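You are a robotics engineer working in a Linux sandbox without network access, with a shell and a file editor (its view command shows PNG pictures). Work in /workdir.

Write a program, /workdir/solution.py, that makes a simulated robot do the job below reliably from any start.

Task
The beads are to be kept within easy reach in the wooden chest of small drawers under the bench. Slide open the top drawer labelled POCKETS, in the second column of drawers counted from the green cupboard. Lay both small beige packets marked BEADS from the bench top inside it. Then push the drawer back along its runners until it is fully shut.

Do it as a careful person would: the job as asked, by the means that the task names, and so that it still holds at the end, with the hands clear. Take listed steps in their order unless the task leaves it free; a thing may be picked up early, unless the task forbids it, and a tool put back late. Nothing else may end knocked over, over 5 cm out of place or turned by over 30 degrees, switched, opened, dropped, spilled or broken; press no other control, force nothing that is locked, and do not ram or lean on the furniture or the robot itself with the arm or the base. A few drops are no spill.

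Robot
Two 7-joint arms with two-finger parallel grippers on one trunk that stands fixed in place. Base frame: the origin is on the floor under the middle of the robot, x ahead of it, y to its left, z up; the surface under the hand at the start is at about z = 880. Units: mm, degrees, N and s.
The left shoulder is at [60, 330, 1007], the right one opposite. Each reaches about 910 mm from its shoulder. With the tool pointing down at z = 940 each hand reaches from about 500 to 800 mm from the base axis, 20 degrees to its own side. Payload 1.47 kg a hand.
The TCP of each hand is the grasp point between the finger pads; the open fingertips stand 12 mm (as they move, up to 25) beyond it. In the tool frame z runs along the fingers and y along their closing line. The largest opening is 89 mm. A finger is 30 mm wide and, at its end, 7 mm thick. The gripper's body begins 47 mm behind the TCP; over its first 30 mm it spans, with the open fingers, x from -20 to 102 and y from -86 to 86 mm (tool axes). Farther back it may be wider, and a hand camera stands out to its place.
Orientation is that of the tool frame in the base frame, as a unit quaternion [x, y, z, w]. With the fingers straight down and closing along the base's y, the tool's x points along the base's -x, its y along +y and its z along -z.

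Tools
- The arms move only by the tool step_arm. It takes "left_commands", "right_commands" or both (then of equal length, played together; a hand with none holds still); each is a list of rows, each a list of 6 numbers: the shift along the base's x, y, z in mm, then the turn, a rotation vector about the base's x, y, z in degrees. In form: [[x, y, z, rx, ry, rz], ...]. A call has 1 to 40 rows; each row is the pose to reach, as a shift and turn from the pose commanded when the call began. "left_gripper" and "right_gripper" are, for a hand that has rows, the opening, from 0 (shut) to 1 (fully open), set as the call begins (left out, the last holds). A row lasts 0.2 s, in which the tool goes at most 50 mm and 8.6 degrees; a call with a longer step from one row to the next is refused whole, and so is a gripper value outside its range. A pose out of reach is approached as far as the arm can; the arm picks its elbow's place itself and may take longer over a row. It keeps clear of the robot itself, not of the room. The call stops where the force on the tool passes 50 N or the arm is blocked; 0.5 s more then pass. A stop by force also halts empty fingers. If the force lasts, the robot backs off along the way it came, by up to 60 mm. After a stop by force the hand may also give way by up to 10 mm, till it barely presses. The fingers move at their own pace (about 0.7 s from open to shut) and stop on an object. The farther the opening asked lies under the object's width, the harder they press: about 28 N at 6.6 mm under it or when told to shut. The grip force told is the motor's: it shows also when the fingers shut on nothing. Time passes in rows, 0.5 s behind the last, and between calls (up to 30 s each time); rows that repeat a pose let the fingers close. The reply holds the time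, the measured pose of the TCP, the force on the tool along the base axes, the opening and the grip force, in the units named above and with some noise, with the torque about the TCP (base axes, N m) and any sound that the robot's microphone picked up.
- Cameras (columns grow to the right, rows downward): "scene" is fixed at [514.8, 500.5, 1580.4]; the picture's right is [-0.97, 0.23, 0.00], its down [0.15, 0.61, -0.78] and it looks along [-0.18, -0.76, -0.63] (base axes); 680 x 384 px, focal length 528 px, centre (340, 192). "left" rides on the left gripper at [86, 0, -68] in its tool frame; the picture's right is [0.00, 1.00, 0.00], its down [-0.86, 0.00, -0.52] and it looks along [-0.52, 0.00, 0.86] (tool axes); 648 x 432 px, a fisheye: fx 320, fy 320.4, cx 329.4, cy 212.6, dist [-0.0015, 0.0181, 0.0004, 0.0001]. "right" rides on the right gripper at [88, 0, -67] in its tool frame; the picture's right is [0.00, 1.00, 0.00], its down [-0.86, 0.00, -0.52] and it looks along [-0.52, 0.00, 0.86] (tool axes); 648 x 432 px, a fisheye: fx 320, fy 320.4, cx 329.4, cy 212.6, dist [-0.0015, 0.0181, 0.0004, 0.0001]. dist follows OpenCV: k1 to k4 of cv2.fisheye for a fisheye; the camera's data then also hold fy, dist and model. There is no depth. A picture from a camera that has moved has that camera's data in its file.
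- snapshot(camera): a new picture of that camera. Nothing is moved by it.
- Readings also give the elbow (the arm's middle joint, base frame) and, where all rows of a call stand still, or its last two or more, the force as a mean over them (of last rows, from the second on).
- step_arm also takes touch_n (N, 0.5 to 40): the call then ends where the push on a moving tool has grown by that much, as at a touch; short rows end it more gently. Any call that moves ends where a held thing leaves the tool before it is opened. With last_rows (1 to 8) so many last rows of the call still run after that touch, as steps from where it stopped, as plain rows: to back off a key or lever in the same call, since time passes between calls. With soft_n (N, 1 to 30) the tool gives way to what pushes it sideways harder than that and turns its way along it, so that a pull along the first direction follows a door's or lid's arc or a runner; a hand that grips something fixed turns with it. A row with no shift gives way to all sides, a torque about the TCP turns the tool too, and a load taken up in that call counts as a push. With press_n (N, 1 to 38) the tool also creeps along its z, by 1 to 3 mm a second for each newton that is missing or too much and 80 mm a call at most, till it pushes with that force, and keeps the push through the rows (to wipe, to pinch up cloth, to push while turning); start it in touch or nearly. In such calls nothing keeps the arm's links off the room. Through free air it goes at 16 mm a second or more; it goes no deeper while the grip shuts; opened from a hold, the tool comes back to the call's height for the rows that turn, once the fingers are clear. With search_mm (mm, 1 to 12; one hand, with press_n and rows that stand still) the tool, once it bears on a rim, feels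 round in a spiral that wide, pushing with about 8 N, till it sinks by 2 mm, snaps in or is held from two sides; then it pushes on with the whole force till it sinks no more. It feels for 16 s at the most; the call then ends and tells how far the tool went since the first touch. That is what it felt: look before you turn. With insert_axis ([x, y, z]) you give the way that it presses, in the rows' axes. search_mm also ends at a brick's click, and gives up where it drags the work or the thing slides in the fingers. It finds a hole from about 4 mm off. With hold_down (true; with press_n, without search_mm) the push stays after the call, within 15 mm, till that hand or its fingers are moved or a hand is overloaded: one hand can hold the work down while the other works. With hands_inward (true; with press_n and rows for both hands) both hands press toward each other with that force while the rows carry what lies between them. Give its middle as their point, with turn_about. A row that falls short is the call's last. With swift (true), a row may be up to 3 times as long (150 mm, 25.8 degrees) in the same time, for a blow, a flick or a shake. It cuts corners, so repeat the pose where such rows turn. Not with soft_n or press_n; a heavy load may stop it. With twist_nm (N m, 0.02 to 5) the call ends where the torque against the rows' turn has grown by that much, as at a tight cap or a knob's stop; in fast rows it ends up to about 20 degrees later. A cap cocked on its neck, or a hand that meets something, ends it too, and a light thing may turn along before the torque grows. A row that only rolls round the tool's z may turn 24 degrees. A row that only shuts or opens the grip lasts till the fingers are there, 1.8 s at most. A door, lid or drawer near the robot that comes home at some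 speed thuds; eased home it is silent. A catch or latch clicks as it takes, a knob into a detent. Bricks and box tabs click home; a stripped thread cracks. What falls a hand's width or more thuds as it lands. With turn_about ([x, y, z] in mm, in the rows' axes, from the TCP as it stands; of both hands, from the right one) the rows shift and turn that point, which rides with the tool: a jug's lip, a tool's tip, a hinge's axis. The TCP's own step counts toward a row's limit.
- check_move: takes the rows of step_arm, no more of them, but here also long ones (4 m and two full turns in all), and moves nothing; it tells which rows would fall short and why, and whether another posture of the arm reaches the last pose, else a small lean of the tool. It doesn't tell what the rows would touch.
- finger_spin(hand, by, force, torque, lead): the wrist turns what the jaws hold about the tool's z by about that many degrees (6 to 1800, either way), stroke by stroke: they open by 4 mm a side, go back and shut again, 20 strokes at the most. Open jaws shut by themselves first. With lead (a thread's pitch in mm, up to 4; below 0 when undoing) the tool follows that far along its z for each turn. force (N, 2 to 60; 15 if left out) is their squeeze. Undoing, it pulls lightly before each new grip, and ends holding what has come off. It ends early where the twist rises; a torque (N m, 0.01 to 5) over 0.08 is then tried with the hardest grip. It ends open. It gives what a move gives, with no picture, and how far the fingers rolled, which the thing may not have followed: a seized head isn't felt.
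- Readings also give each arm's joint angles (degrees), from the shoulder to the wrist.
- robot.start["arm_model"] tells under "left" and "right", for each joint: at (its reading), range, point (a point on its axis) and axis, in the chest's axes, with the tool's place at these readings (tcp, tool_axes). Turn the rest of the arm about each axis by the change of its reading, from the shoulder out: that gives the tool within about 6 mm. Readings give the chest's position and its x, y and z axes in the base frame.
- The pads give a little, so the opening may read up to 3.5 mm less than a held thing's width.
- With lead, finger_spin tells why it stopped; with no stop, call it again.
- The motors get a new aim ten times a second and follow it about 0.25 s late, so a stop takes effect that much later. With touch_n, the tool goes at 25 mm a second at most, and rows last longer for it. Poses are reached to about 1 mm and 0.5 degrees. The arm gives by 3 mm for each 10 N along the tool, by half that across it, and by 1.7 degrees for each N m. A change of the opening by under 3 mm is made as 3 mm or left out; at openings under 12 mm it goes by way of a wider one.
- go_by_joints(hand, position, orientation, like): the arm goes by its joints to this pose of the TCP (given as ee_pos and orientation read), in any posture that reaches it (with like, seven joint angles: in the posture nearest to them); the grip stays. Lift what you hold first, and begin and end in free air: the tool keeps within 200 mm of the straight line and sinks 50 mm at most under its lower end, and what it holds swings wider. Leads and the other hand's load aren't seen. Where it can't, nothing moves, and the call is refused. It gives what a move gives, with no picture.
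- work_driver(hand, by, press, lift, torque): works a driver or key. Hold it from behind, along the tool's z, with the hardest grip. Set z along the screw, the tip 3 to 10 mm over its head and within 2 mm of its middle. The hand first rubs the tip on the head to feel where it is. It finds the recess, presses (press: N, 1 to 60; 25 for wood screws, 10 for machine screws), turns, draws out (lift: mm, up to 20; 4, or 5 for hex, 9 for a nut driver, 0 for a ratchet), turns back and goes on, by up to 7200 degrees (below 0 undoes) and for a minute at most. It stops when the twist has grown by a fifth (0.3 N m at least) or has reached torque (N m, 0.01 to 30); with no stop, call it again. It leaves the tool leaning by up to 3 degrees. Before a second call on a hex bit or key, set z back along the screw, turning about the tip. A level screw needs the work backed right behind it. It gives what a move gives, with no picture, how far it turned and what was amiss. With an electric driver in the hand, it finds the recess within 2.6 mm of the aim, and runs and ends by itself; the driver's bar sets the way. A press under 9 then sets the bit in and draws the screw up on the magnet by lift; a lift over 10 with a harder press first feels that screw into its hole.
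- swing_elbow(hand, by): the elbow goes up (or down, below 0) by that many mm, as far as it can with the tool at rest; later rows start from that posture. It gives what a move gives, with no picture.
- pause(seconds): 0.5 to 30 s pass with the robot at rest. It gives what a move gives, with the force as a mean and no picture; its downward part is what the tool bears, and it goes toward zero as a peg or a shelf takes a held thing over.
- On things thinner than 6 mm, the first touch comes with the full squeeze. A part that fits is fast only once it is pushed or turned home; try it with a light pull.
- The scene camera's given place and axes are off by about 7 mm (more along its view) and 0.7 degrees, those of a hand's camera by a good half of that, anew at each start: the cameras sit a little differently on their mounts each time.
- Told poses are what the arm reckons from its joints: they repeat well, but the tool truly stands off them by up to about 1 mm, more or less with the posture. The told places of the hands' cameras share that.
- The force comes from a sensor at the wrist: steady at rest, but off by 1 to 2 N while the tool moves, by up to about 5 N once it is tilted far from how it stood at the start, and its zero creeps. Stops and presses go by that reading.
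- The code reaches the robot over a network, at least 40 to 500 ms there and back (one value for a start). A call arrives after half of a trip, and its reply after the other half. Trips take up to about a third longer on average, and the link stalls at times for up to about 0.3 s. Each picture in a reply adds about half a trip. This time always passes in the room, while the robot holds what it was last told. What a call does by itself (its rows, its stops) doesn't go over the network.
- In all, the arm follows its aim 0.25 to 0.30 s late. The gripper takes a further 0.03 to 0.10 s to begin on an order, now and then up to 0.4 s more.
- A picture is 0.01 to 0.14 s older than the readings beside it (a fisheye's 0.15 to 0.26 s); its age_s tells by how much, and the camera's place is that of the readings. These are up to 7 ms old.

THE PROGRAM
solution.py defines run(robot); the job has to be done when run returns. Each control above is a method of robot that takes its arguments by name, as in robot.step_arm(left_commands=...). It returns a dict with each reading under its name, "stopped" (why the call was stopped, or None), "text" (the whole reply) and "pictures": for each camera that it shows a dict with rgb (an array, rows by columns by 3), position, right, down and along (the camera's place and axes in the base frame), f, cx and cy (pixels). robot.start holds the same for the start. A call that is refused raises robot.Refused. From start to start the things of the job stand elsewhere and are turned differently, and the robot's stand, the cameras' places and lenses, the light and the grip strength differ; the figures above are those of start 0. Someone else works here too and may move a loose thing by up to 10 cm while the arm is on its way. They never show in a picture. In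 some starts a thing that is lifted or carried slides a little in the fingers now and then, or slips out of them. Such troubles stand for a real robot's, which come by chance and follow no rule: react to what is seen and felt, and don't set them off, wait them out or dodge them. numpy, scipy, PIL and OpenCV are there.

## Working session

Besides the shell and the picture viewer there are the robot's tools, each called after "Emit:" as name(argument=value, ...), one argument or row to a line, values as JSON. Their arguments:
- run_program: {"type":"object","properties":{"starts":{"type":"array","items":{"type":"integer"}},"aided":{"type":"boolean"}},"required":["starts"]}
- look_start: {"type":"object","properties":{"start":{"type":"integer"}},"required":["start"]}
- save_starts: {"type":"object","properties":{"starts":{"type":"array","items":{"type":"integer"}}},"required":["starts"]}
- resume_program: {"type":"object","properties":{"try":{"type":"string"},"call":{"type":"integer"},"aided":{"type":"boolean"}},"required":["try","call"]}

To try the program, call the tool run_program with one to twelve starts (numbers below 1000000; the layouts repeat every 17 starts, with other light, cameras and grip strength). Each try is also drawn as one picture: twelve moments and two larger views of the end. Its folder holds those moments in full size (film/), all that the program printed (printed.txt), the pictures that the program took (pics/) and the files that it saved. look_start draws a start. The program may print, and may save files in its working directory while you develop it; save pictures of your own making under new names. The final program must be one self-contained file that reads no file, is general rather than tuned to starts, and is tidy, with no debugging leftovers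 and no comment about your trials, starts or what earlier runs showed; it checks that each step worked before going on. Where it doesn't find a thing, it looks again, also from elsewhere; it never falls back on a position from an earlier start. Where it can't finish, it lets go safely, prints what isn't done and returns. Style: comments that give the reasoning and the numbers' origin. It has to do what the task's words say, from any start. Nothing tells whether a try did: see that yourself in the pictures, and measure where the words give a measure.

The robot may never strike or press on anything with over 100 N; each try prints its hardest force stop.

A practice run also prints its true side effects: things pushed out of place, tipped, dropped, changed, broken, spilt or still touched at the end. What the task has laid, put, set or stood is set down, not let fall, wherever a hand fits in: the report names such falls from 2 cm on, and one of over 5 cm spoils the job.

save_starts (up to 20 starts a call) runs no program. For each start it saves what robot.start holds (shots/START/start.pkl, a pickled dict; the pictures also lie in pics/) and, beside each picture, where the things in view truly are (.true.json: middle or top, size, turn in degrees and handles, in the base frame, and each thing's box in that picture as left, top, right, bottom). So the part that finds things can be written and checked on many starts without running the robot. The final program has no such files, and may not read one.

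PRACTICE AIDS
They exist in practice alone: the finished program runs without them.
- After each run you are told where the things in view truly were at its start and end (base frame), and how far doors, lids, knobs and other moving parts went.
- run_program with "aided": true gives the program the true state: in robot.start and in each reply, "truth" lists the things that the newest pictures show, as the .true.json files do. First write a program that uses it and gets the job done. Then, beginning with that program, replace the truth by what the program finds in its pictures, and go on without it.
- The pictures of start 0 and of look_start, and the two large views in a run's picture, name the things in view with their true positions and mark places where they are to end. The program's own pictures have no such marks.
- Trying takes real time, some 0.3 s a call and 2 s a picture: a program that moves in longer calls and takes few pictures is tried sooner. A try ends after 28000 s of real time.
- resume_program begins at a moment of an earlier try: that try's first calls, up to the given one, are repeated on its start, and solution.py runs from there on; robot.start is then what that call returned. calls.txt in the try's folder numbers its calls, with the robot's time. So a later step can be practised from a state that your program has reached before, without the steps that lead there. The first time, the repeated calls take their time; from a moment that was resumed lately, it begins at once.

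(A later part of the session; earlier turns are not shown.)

View /workdir/m_scene0.png

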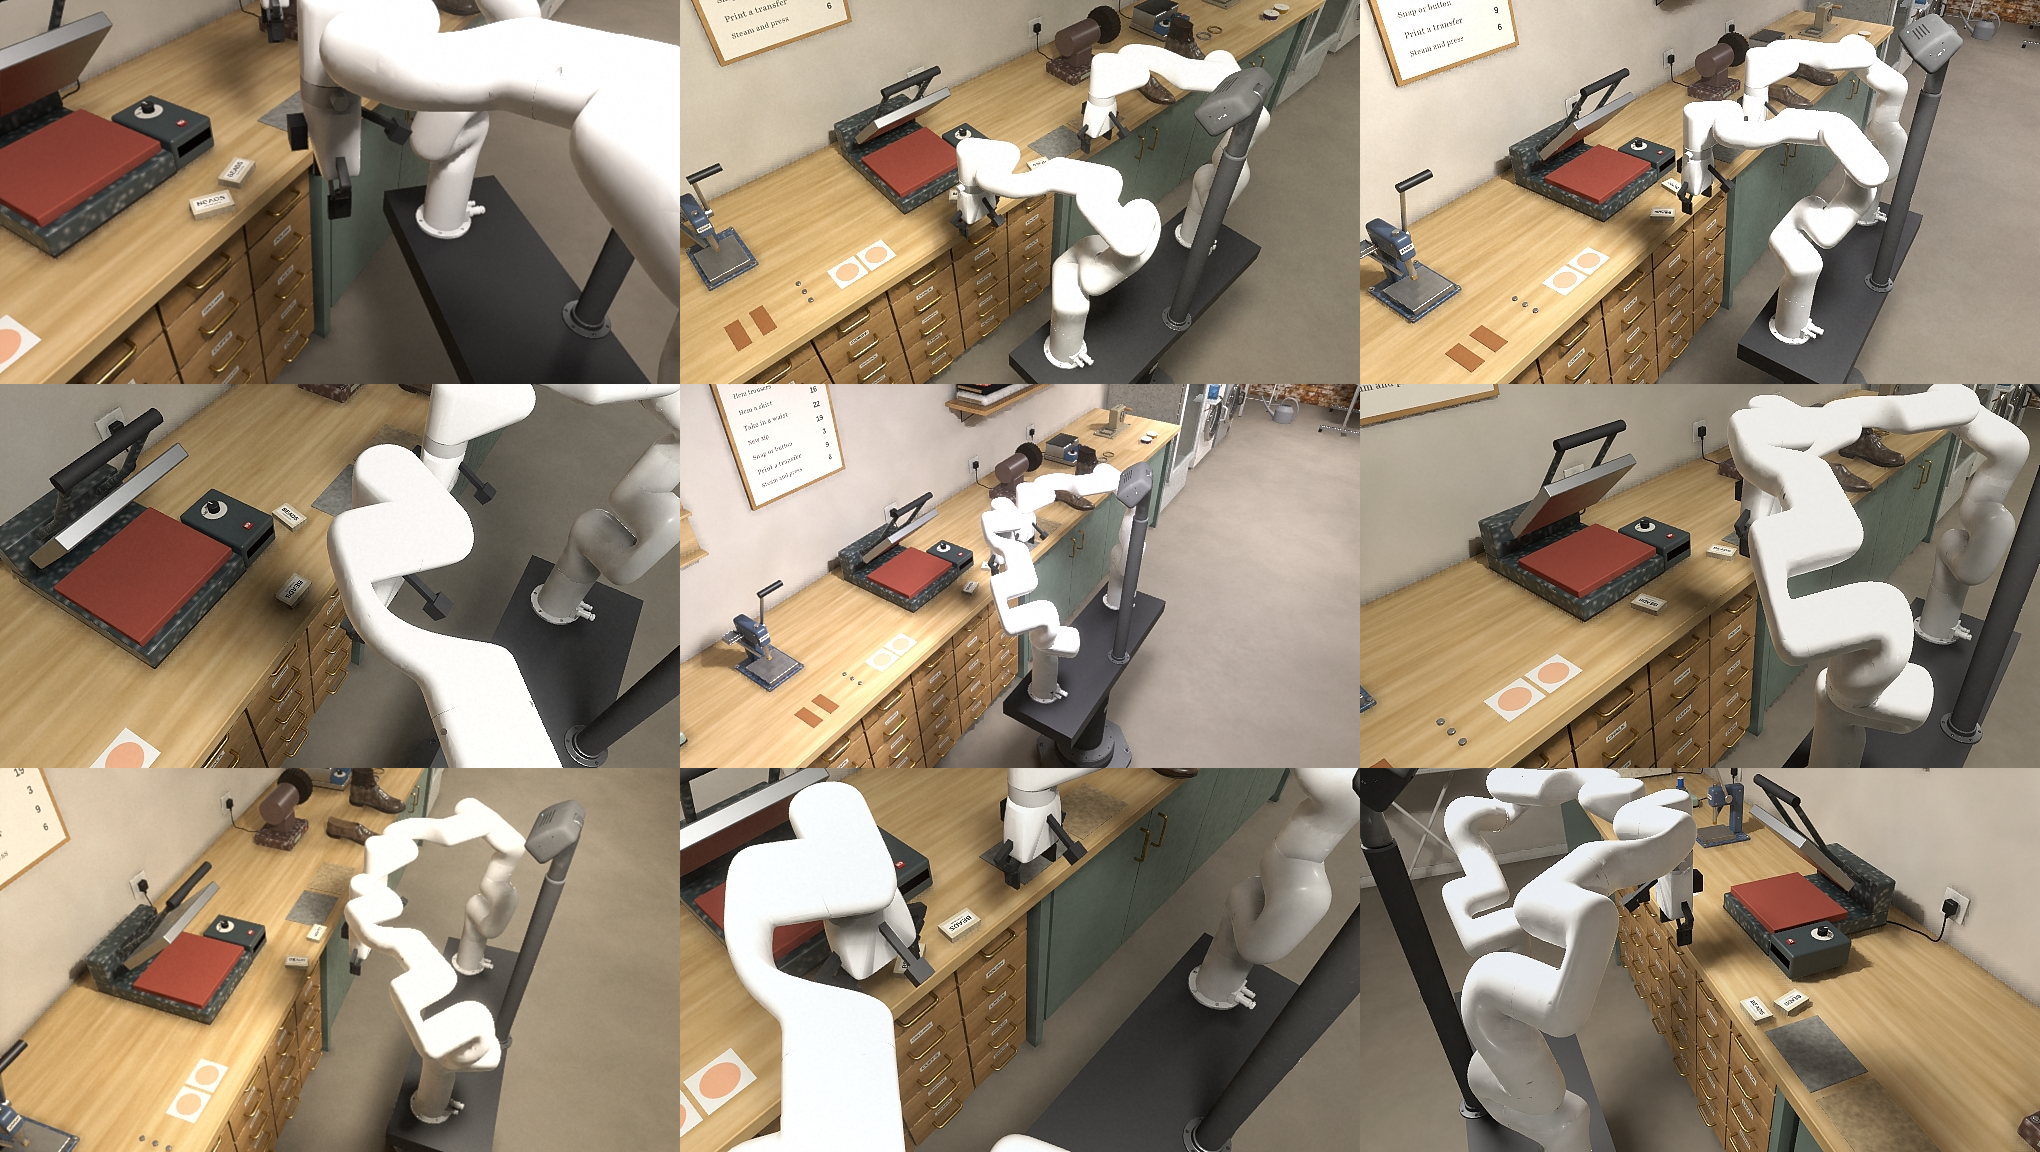

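View /workdir/m_scene1.png

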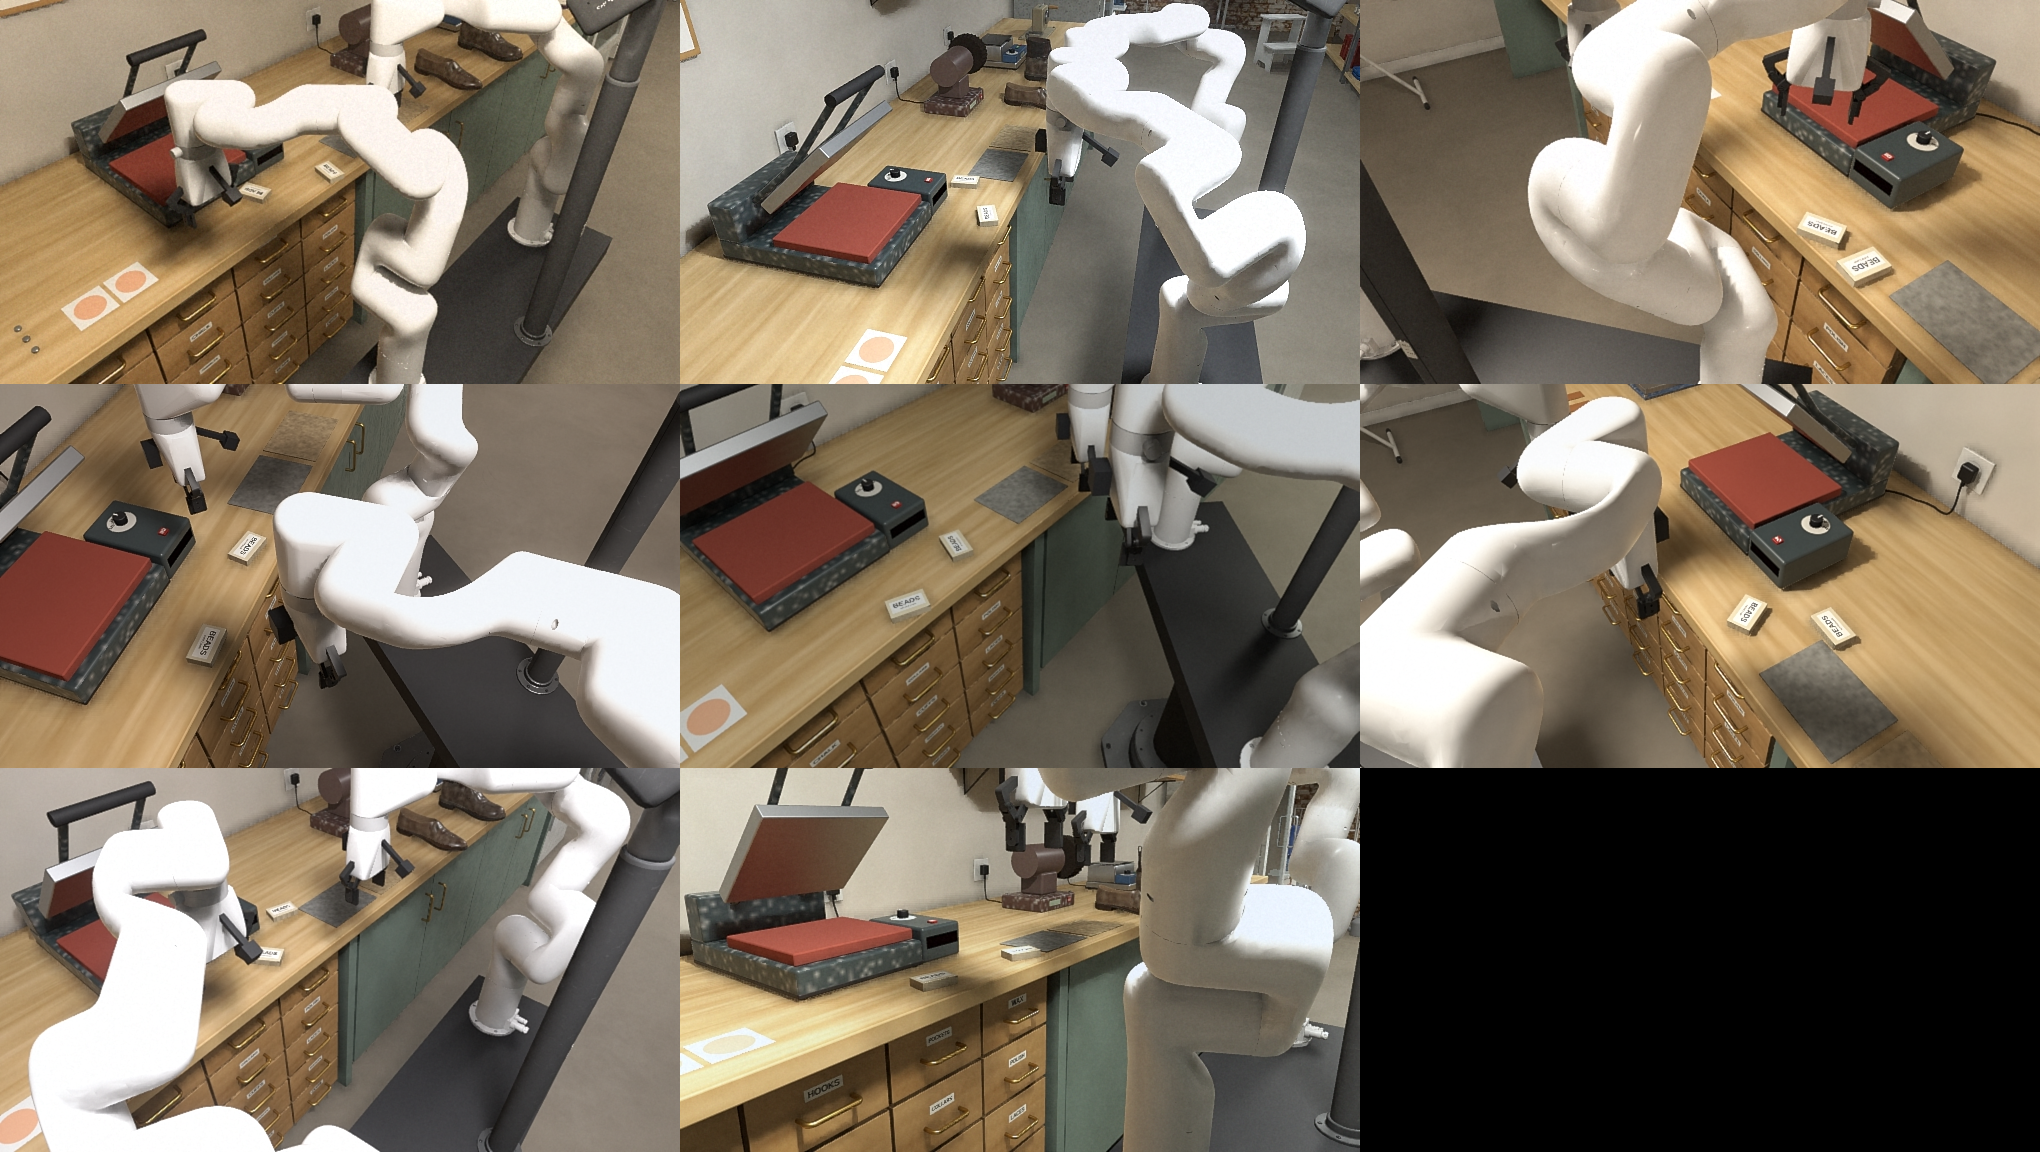

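View /workdir/m_left0.png

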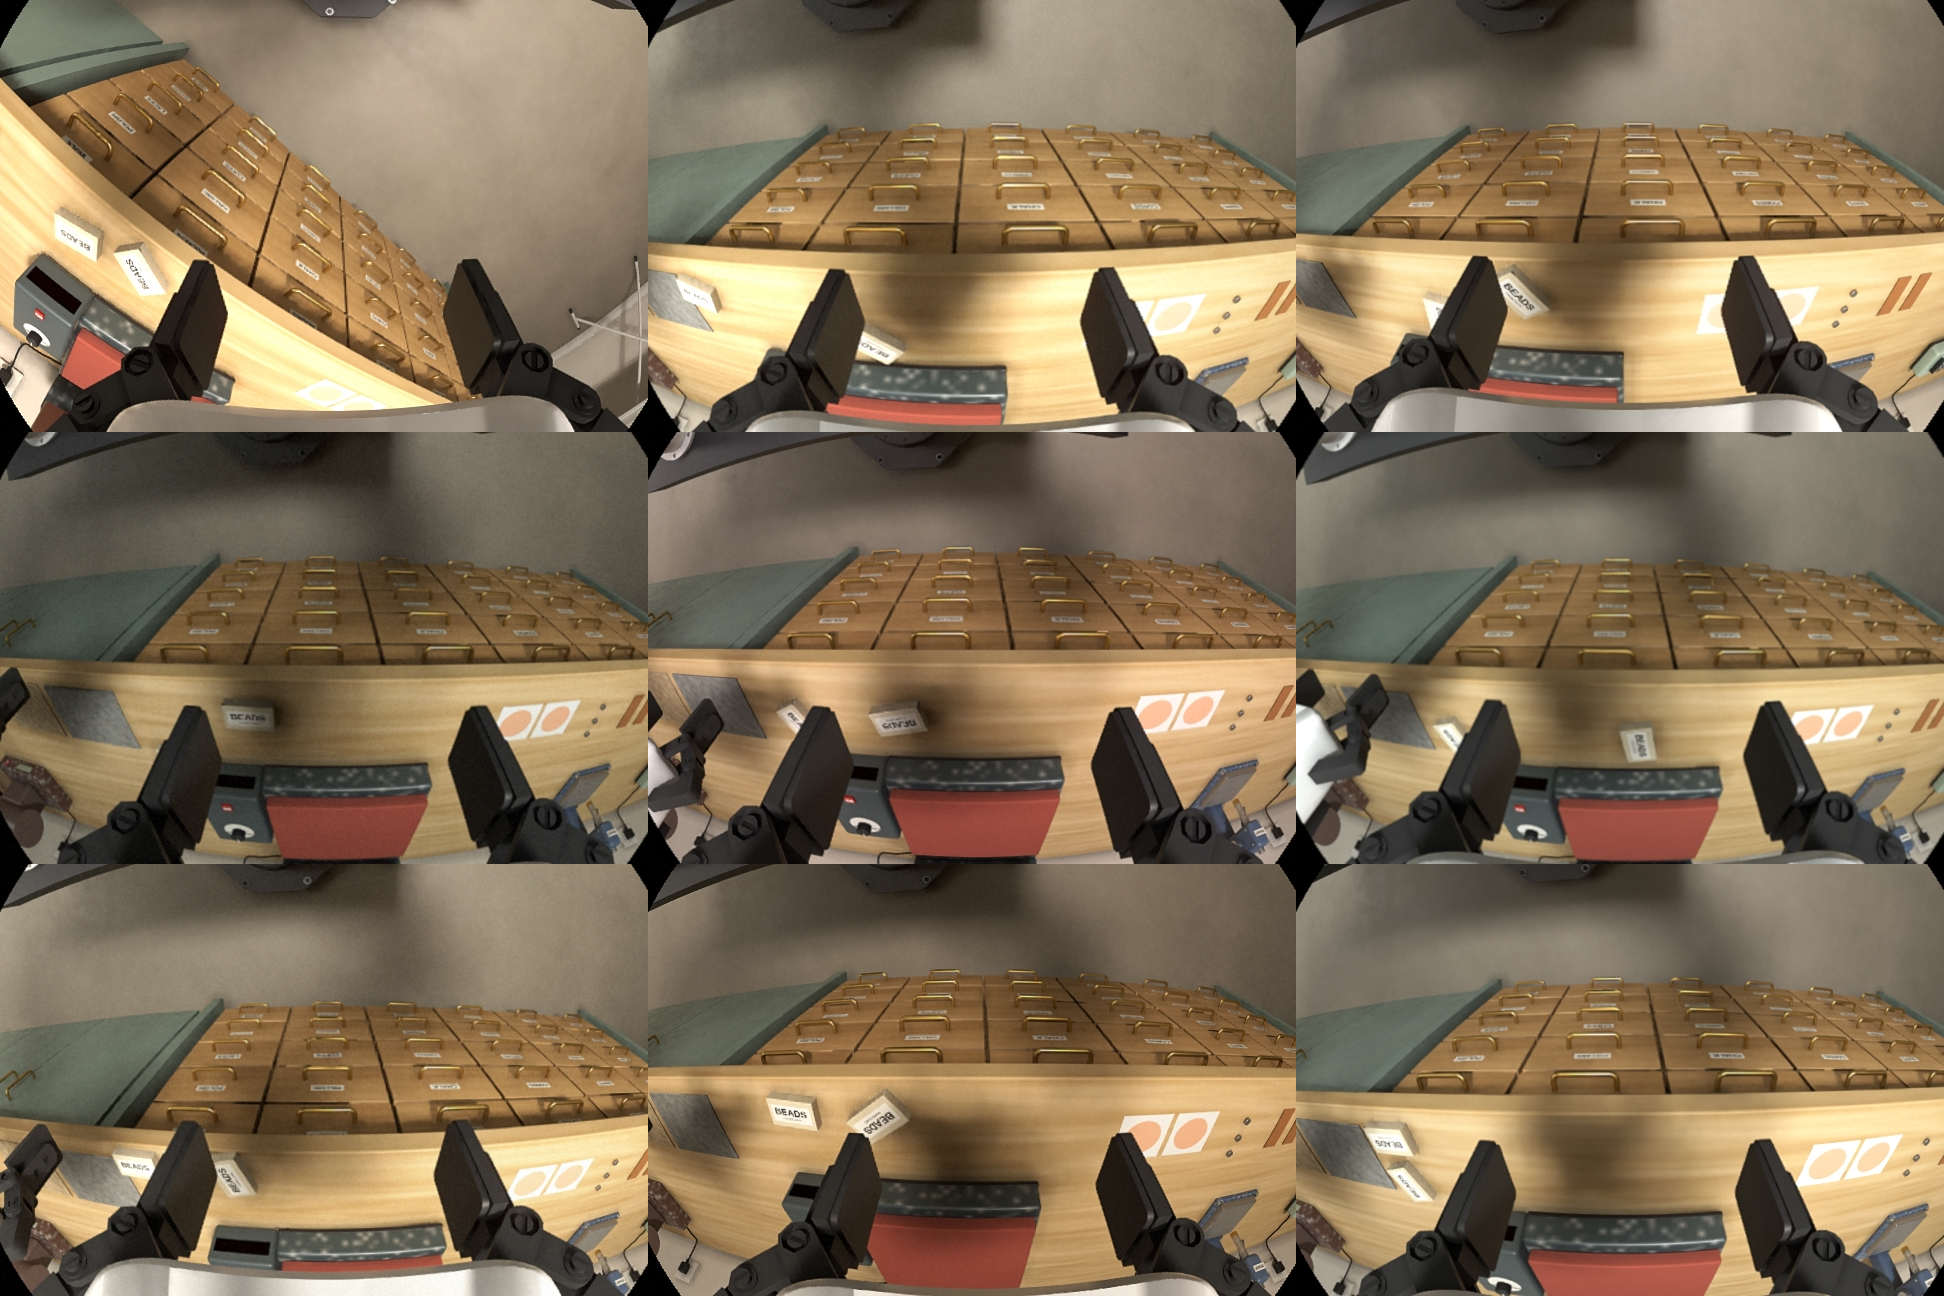

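View /workdir/m_right0.png

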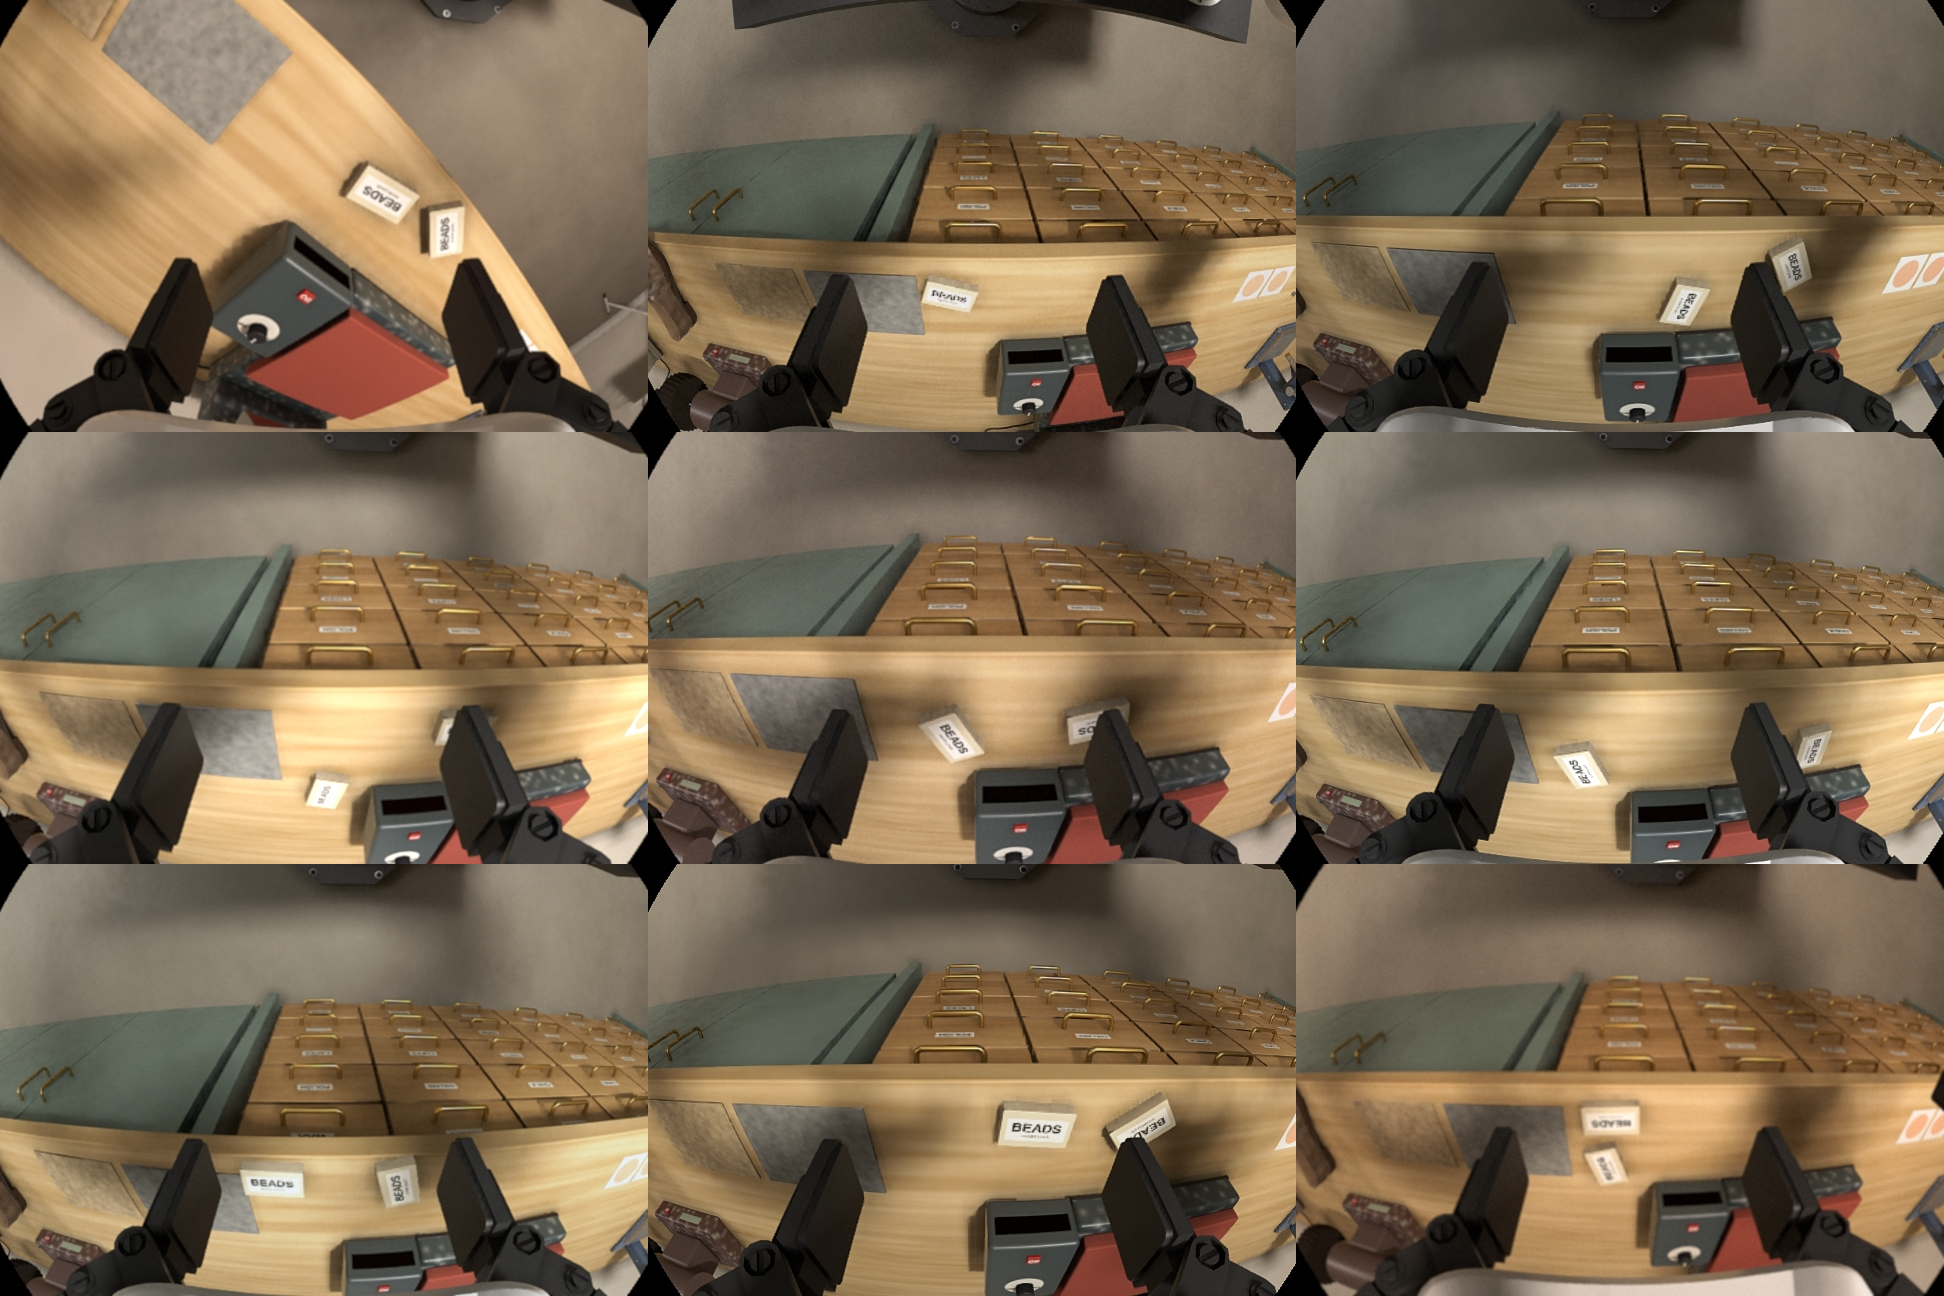

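```bash
cd /workdir; python3 -c "
import pickle,numpy as np
from PIL import Image
ims=[pickle.load(open(f'shots/{s}/start.pkl','rb'))['pictures'][c]['rgb'] for c in ['left','right'] for s in (11,12,13)]
h,w,_=ims[0].shape
M=np.zeros((2*h,3*w,3),np.uint8)
for i,im in enumerate(ims): M[i//3*h:i//3*h+h,i%3*w:i%3*w+w]=im
Image.fromarray(M).save('m.png')
for s in range(17):
    d=pickle.load(open(f'shots/{s}/start.pkl','rb'))
    print(s,d['left_joint angles'],d['right_joint angles'],[ (p['f'],p['cx'],p['cy']) for p in d['pictures'].values()], (d['pictures']['left']['position']-d['left_ee_pos']).round(1),(d['pictures']['right']['position']-d['right_ee_pos']).round(1),d['pictures']['left']['along'])
"
```

```text
0 [41.9, 7.1, 9.0, 85.4, -1.1, 87.6, -129.2] [-61.4, -17.7, 28.7, 97.7, 8.4, 97.8, 147.2] [(527.5, 340.0, 192.0), (320.0, 329.4, 212.6), (320.0, 329.4, 212.6)] [-85.8   0.   67.4] [-87.5  -0.1  67.4] [ 0.5174  0.0014 -0.8558]
1 [-46.1, -36.3, 25.5, 126.7, 14.7, 86.7, 154.5] [42.2, -13.8, 5.0, 96.7, 1.2, 97.0, -132.8] [(527.5, 340.0, 192.0), (320.0, 329.4, 212.6), (320.0, 329.4, 212.6)] [-86.6  -0.2  67.5] [-86.3   0.1  68.3] [ 0.5192  0.0065 -0.8546]
2 [-54.1, -39.9, 28.8, 122.0, 18.0, 94.0, 150.0] [37.5, -0.9, 6.9, 90.1, 0.1, 90.8, -135.6] [(527.5, 340.0, 192.0), (320.0, 329.4, 212.6), (320.0, 329.4, 212.6)] [-86.2   0.6  67.6] [-86.2  -0.4  68.5] [ 5.153e-01 -7.000e-04 -8.571e-01]
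3 [66.8, -33.5, -25.3, 108.6, -14.0, 101.9, -137.8] [53.0, -18.6, -14.9, 111.6, -4.7, 86.4, -140.8] [(486.1, 340.0, 192.0), (320.0, 329.4, 212.6), (320.0, 329.4, 212.6)] [-86.1  -0.4  67.7] [-86.6  -0.4  68.4] [ 0.5171 -0.0016 -0.8559]
4 [67.3, -41.4, -24.8, 113.2, -16.7, 104.8, -136.3] [37.7, -7.0, 3.6, 103.6, 0.5, 83.4, -138.8] [(527.5, 340.0, 192.0), (320.0, 329.4, 212.6), (320.0, 329.4, 212.6)] [-86.6  -0.6  67.5] [-86.9  -0.4  68.3] [ 5.179e-01 -1.000e-04 -8.554e-01]
5 [68.1, -36.6, -25.8, 110.5, -15.4, 102.9, -136.7] [36.6, -8.9, 3.6, 106.8, 0.5, 82.1, -139.9] [(527.5, 340.0, 192.0), (320.0, 329.4, 212.6), (320.0, 329.4, 212.6)] [-86.9  -0.3  67.8] [-86.9   0.4  68. ] [ 5.160e-01  7.000e-04 -8.566e-01]
6 [69.4, -32.3, -28.2, 116.8, -14.6, 92.4, -135.6] [35.6, -11.1, 3.1, 108.4, 0.6, 82.7, -141.4] [(527.5, 340.0, 192.0), (320.0, 329.4, 212.6), (320.0, 329.4, 212.6)] [-86.   -0.5  67.7] [-86.6  -0.3  68.1] [ 5.166e-01  3.000e-04 -8.562e-01]
7 [69.1, -43.6, -34.8, 114.4, -23.9, 102.5, -143.1] [35.4, -9.1, 4.4, 105.2, 0.7, 83.9, -140.3] [(518.8, 340.0, 192.0), (320.0, 329.4, 212.6), (320.0, 329.4, 212.6)] [-87.2  -0.7  67.7] [-87.2   0.2  68.7] [ 5.173e-01  8.000e-04 -8.558e-01]
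8 [75.1, -36.6, -41.4, 118.2, -23.2, 90.8, -140.6] [41.1, -11.3, -3.5, 95.2, -0.7, 96.1, -142.4] [(527.5, 340.0, 192.0), (320.0, 329.4, 212.6), (320.0, 329.4, 212.6)] [-87.4  -0.3  67.6] [-87.    0.9  68.4] [ 5.150e-01  5.000e-04 -8.572e-01]
9 [-87.0, -18.4, 61.0, 104.5, 16.1, 84.8, 151.2] [38.0, -2.4, 4.7, 87.7, 0.2, 94.8, -137.3] [(527.5, 340.0, 192.0), (320.0, 329.4, 212.6), (320.0, 329.4, 212.6)] [-87.   -0.5  67.6] [-87.2   0.1  68.4] [ 0.5164 -0.0015 -0.8564]
10 [67.5, -37.4, -26.3, 116.9, -16.0, 97.3, -136.5] [56.7, -22.5, -18.8, 116.5, -7.1, 85.1, -140.2] [(527.5, 340.0, 192.0), (320.0, 329.4, 212.6), (320.0, 329.4, 212.6)] [-86.5   1.1  67.6] [-86.1   0.2  68.6] [ 0.5193 -0.0015 -0.8546]
11 [28.4, 9.3, 12.5, 85.9, -2.0, 84.9, -139.0] [-57.8, -41.7, 22.3, 113.2, 15.3, 105.8, 143.6] [(527.5, 340.0, 192.0), (320.0, 329.4, 212.6), (320.0, 329.4, 212.6)] [-87.5  -0.3  67.4] [-87.1   0.5  68.4] [ 5.194e-01 -5.000e-04 -8.545e-01]
12 [45.8, 8.3, 5.8, 86.0, -0.8, 85.8, -128.4] [-81.7, -19.8, 48.5, 107.4, 14.7, 86.2, 144.0] [(527.5, 340.0, 192.0), (320.0, 329.4, 212.6), (320.0, 329.4, 212.6)] [-86.4  -0.4  68. ] [-87.2  -0.4  68.3] [ 0.5169 -0.0016 -0.8561]
13 [66.3, -23.2, -25.2, 101.5, -9.8, 99.6, -138.7] [61.3, -27.0, -23.2, 120.7, -10.4, 84.5, -138.6] [(496.8, 340.0, 192.0), (320.0, 329.4, 212.6), (320.0, 329.4, 212.6)] [-86.2   0.6  67.9] [-86.5  -0.2  68.1] [ 5.169e-01 -5.000e-04 -8.561e-01]
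14 [74.7, -38.2, -42.1, 122.1, -24.6, 88.3, -139.9] [44.2, -13.6, -6.4, 102.9, -1.4, 90.6, -141.9] [(527.5, 340.0, 192.0), (320.0, 329.4, 212.6), (320.0, 329.4, 212.6)] [-86.9  -0.4  67.7] [-86.9   0.2  68.5] [ 5.199e-01  2.000e-04 -8.543e-01]
15 [85.6, -39.1, -45.2, 112.4, -26.9, 96.5, -135.8] [57.8, -24.8, -20.0, 115.7, -8.3, 87.9, -140.1] [(445.2, 340.0, 192.0), (320.0, 329.4, 212.6), (320.0, 329.4, 212.6)] [-86.9  -0.7  67.5] [-87.3  -0.2  68.4] [ 5.216e-01  2.000e-04 -8.531e-01]
16 [67.9, -35.4, -26.0, 111.3, -15.0, 100.9, -136.7] [39.2, -11.8, -0.8, 103.9, -0.2, 87.8, -141.6] [(527.5, 340.0, 192.0), (320.0, 329.4, 212.6), (320.0, 329.4, 212.6)] [-86.2  -0.5  67.7] [-86.4  -0.5  68.3] [ 0.5173 -0.0011 -0.8559]
```

View /workdir/m.png

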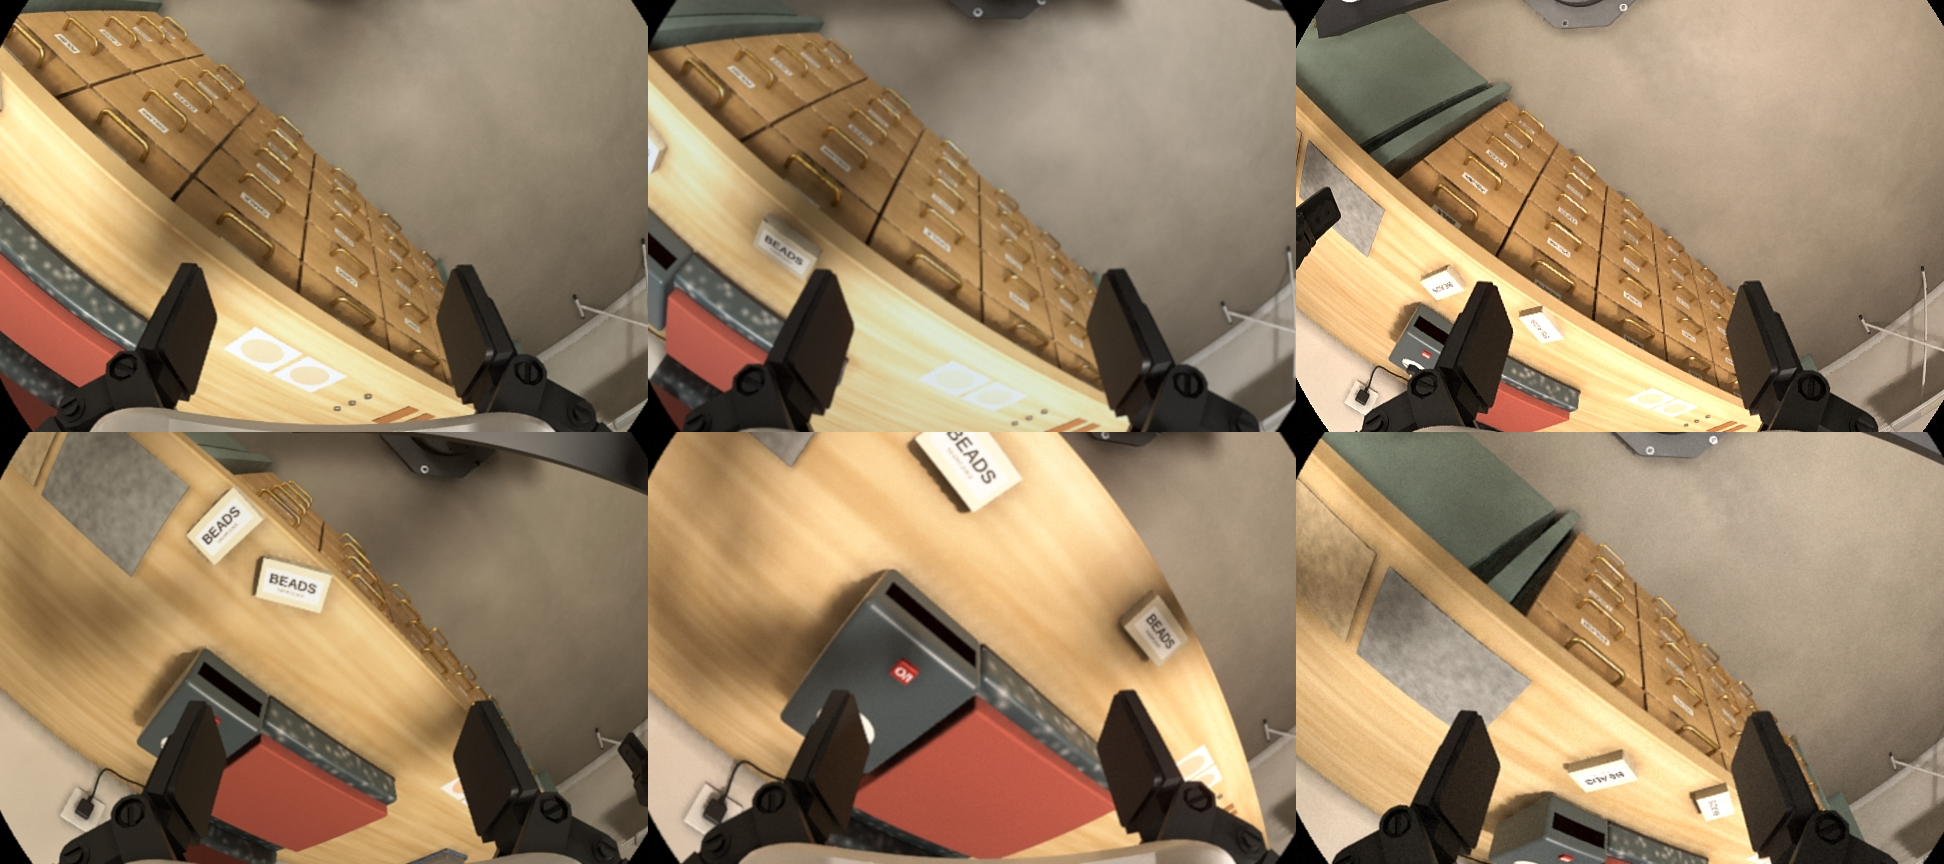

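```bash
cd /workdir; mkdir -p dev; cat > dev/lib.py <<'E'
import pickle,json,numpy as np,cv2,sys
from PIL import Image
sys.path.insert(0,'/workdir')
def load(s): return pickle.load(open(f'/workdir/shots/{s}/start.pkl','rb'))
def truth(s):
    T={}
    for c in ['scene','left','right']:
        for t in json.load(open(f'/workdir/shots/{s}/pics/000_{c}.true.json'))['things']:
            T[(t['name'],tuple(t['centre']))]=t
    return list(T.values())
def loadpic(path):
    p=json.load(open(path[:-4]+'.json')); p={k:(np.array(v) if isinstance(v,list) else v) for k,v in p.items()}
    p['rgb']=np.array(Image.open(path).convert('RGB')); return p
def project(p,P):
    d=np.asarray(P,float)-p['position']
    x,y,z=d@p['right'],d@p['down'],d@p['along']
    if p.get('model')=='fisheye':
        r=np.hypot(x,y)+1e-9; t=np.arctan2(r,z); k=p['dist']
        td=t*(1+k[0]*t**2+k[1]*t**4+k[2]*t**6+k[3]*t**8)
        return np.stack([p['cx']+p['f']*td*x/r,p['cy']+p['fy']*td*y/r],-1)
    z=np.maximum(z,1e-3)
    return np.stack([p['cx']+p['f']*x/z,p['cy']+p['f']*y/z],-1)
def ray(p,uv):
    uv=np.asarray(uv,float)
    a=(uv[...,0]-p['cx'])/p['f']; b=(uv[...,1]-p['cy'])/p.get('fy',p['f'])
    if p.get('model')=='fisheye':
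        td=np.hypot(a,b)+1e-12;t=td.copy();k=p['dist']
        for _ in range(12): t=td/(1+k[0]*t**2+k[1]*t**4+k[2]*t**6+k[3]*t**8)
        x,y,z=np.sin(t)*a/td,np.sin(t)*b/td,np.cos(t)
    else:
        n=np.sqrt(a*a+b*b+1);x,y,z=a/n,b/n,1/n
    return x[...,None]*p['right']+y[...,None]*p['down']+z[...,None]*p['along']
def rectify(p,o,ex,ey,w,h):
    j,i=np.meshgrid(np.arange(w),np.arange(h))
    P=np.asarray(o,float)+j[...,None]*np.asarray(ex,float)+i[...,None]*np.asarray(ey,float)
    uv=project(p,P).astype(np.float32)
    return cv2.remap(p['rgb'],uv[...,0],uv[...,1],cv2.INTER_LINEAR)
def frame(s):
    t=[t for t in truth(s) if t['name']=='pockets drawer'][0]
    u=-np.array(t['axis']);u/=np.linalg.norm(u);v=np.cross([0,0,1],u)
    return np.array(t['handles'][0]),u,v
def tri(ps,uvs):
    A=np.zeros((3,3));b=np.zeros(3)
    for p,uv in zip(ps,uvs):
        d=ray(p,uv);M=np.eye(3)-np.outer(d,d);A+=M;b+=M@p['position']
    return np.linalg.solve(A,b)
def sheet(ims,cols,path):
    h=max(i.shape[0] for i in ims);w=max(i.shape[1] for i in ims)
    M=np.zeros((-(-len(ims)//cols)*h,cols*w,3),np.uint8)
    for i,im in enumerate(ims):
        if im.ndim==2: im=np.dstack([im]*3)
        M[i//cols*h:i//cols*h+im.shape[0],i%cols*w:i%cols*w+im.shape[1]]=im
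    Image.fromarray(M).save(path)
E
cat > dev/a.py <<'E'
from lib import *
ims=[]
for s,c in [(16,'scene'),(6,'right'),(13,'left')]:
    H,u,v=frame(s);p=load(s)['pictures'][c]
    o=H+30*u+500*v;o[2]=900
    im=rectify(p,o,-v*1,[0,0,-1],1100,420)
    for x in range(0,1100,100): cv2.line(im,(x,0),(x,10),(255,0,0));cv2.putText(im,str(500-x),(x,22),0,.4,(255,0,0))
    for y in range(0,420,50): cv2.line(im,(0,y),(10,y),(255,0,0));cv2.putText(im,str(900-y),(12,y+4),0,.4,(255,0,0))
    ims.append(im)
sheet(ims,1,'/workdir/m.png')
E
cd dev; python3 a.py
```

```text
(no output)
```

View /workdir/m.png

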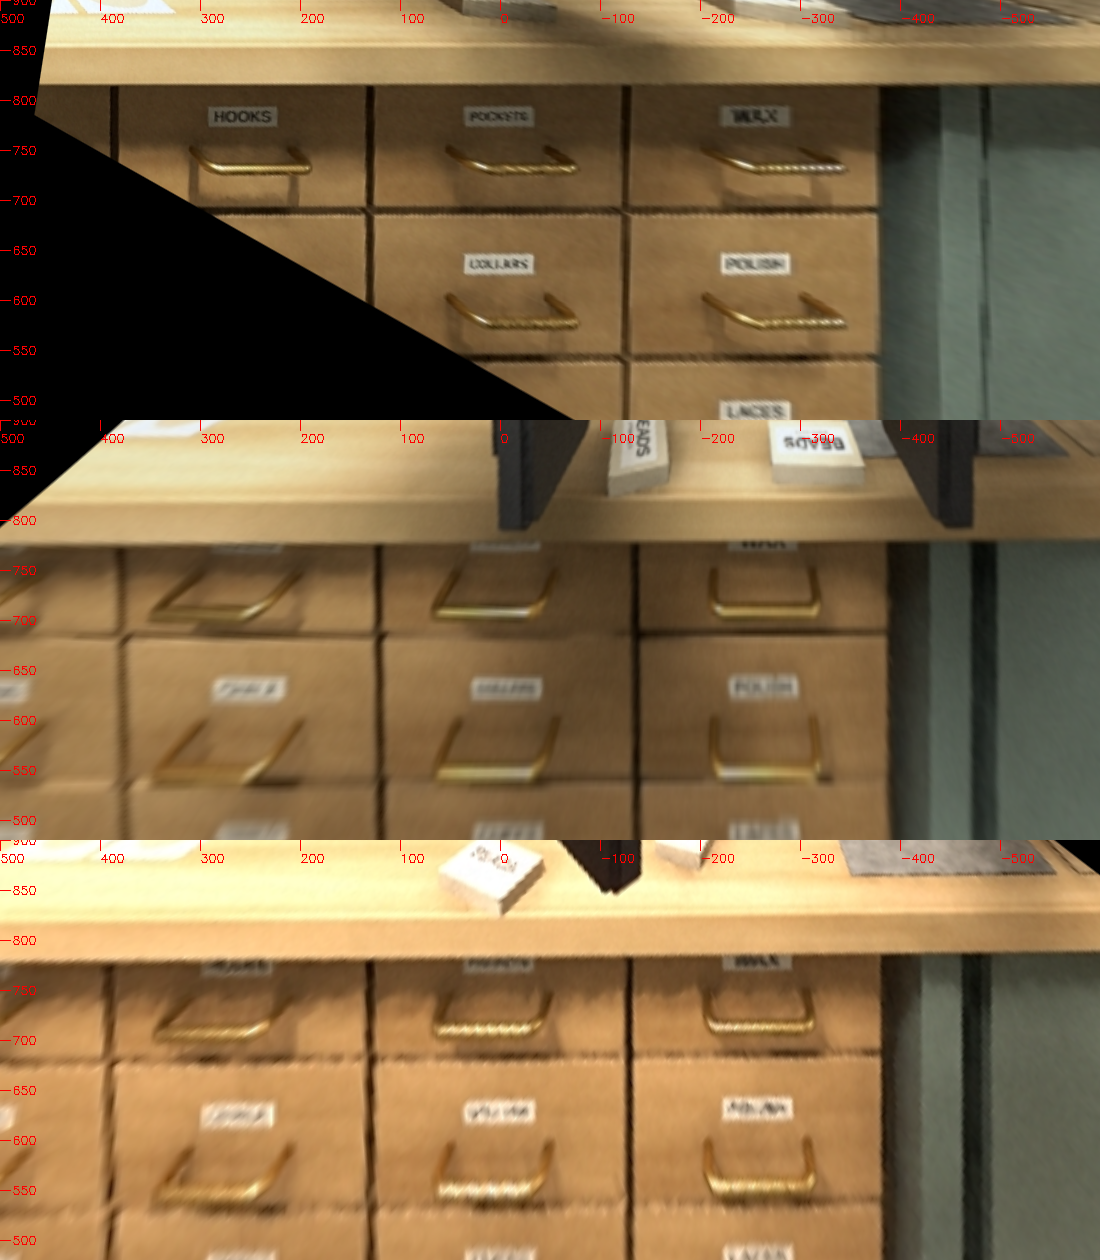

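```bash
cd /workdir/dev; cat > a.py <<'E'
from lib import *
ims=[]
for s in [0,1,4,7]:
    p=load(s)['pictures']['scene']
    im=rectify(p,[400,600,740],[0,-2,0],[-2,0,0],600,350)
    for x in range(0,600,50): cv2.line(im,(x,0),(x,6),(255,0,0));cv2.putText(im,str(600-2*x),(x,18),0,.35,(255,0,0))
    for y in range(0,350,25): cv2.line(im,(0,y),(600,y),(255,0,0)) if y%50==0 else 0;cv2.putText(im,str(400-2*y),(12,y+4),0,.35,(255,0,0))
    ims.append(im)
sheet(ims,2,'/workdir/m.png')
E
python3 a.py
```

```text
(no output)
```

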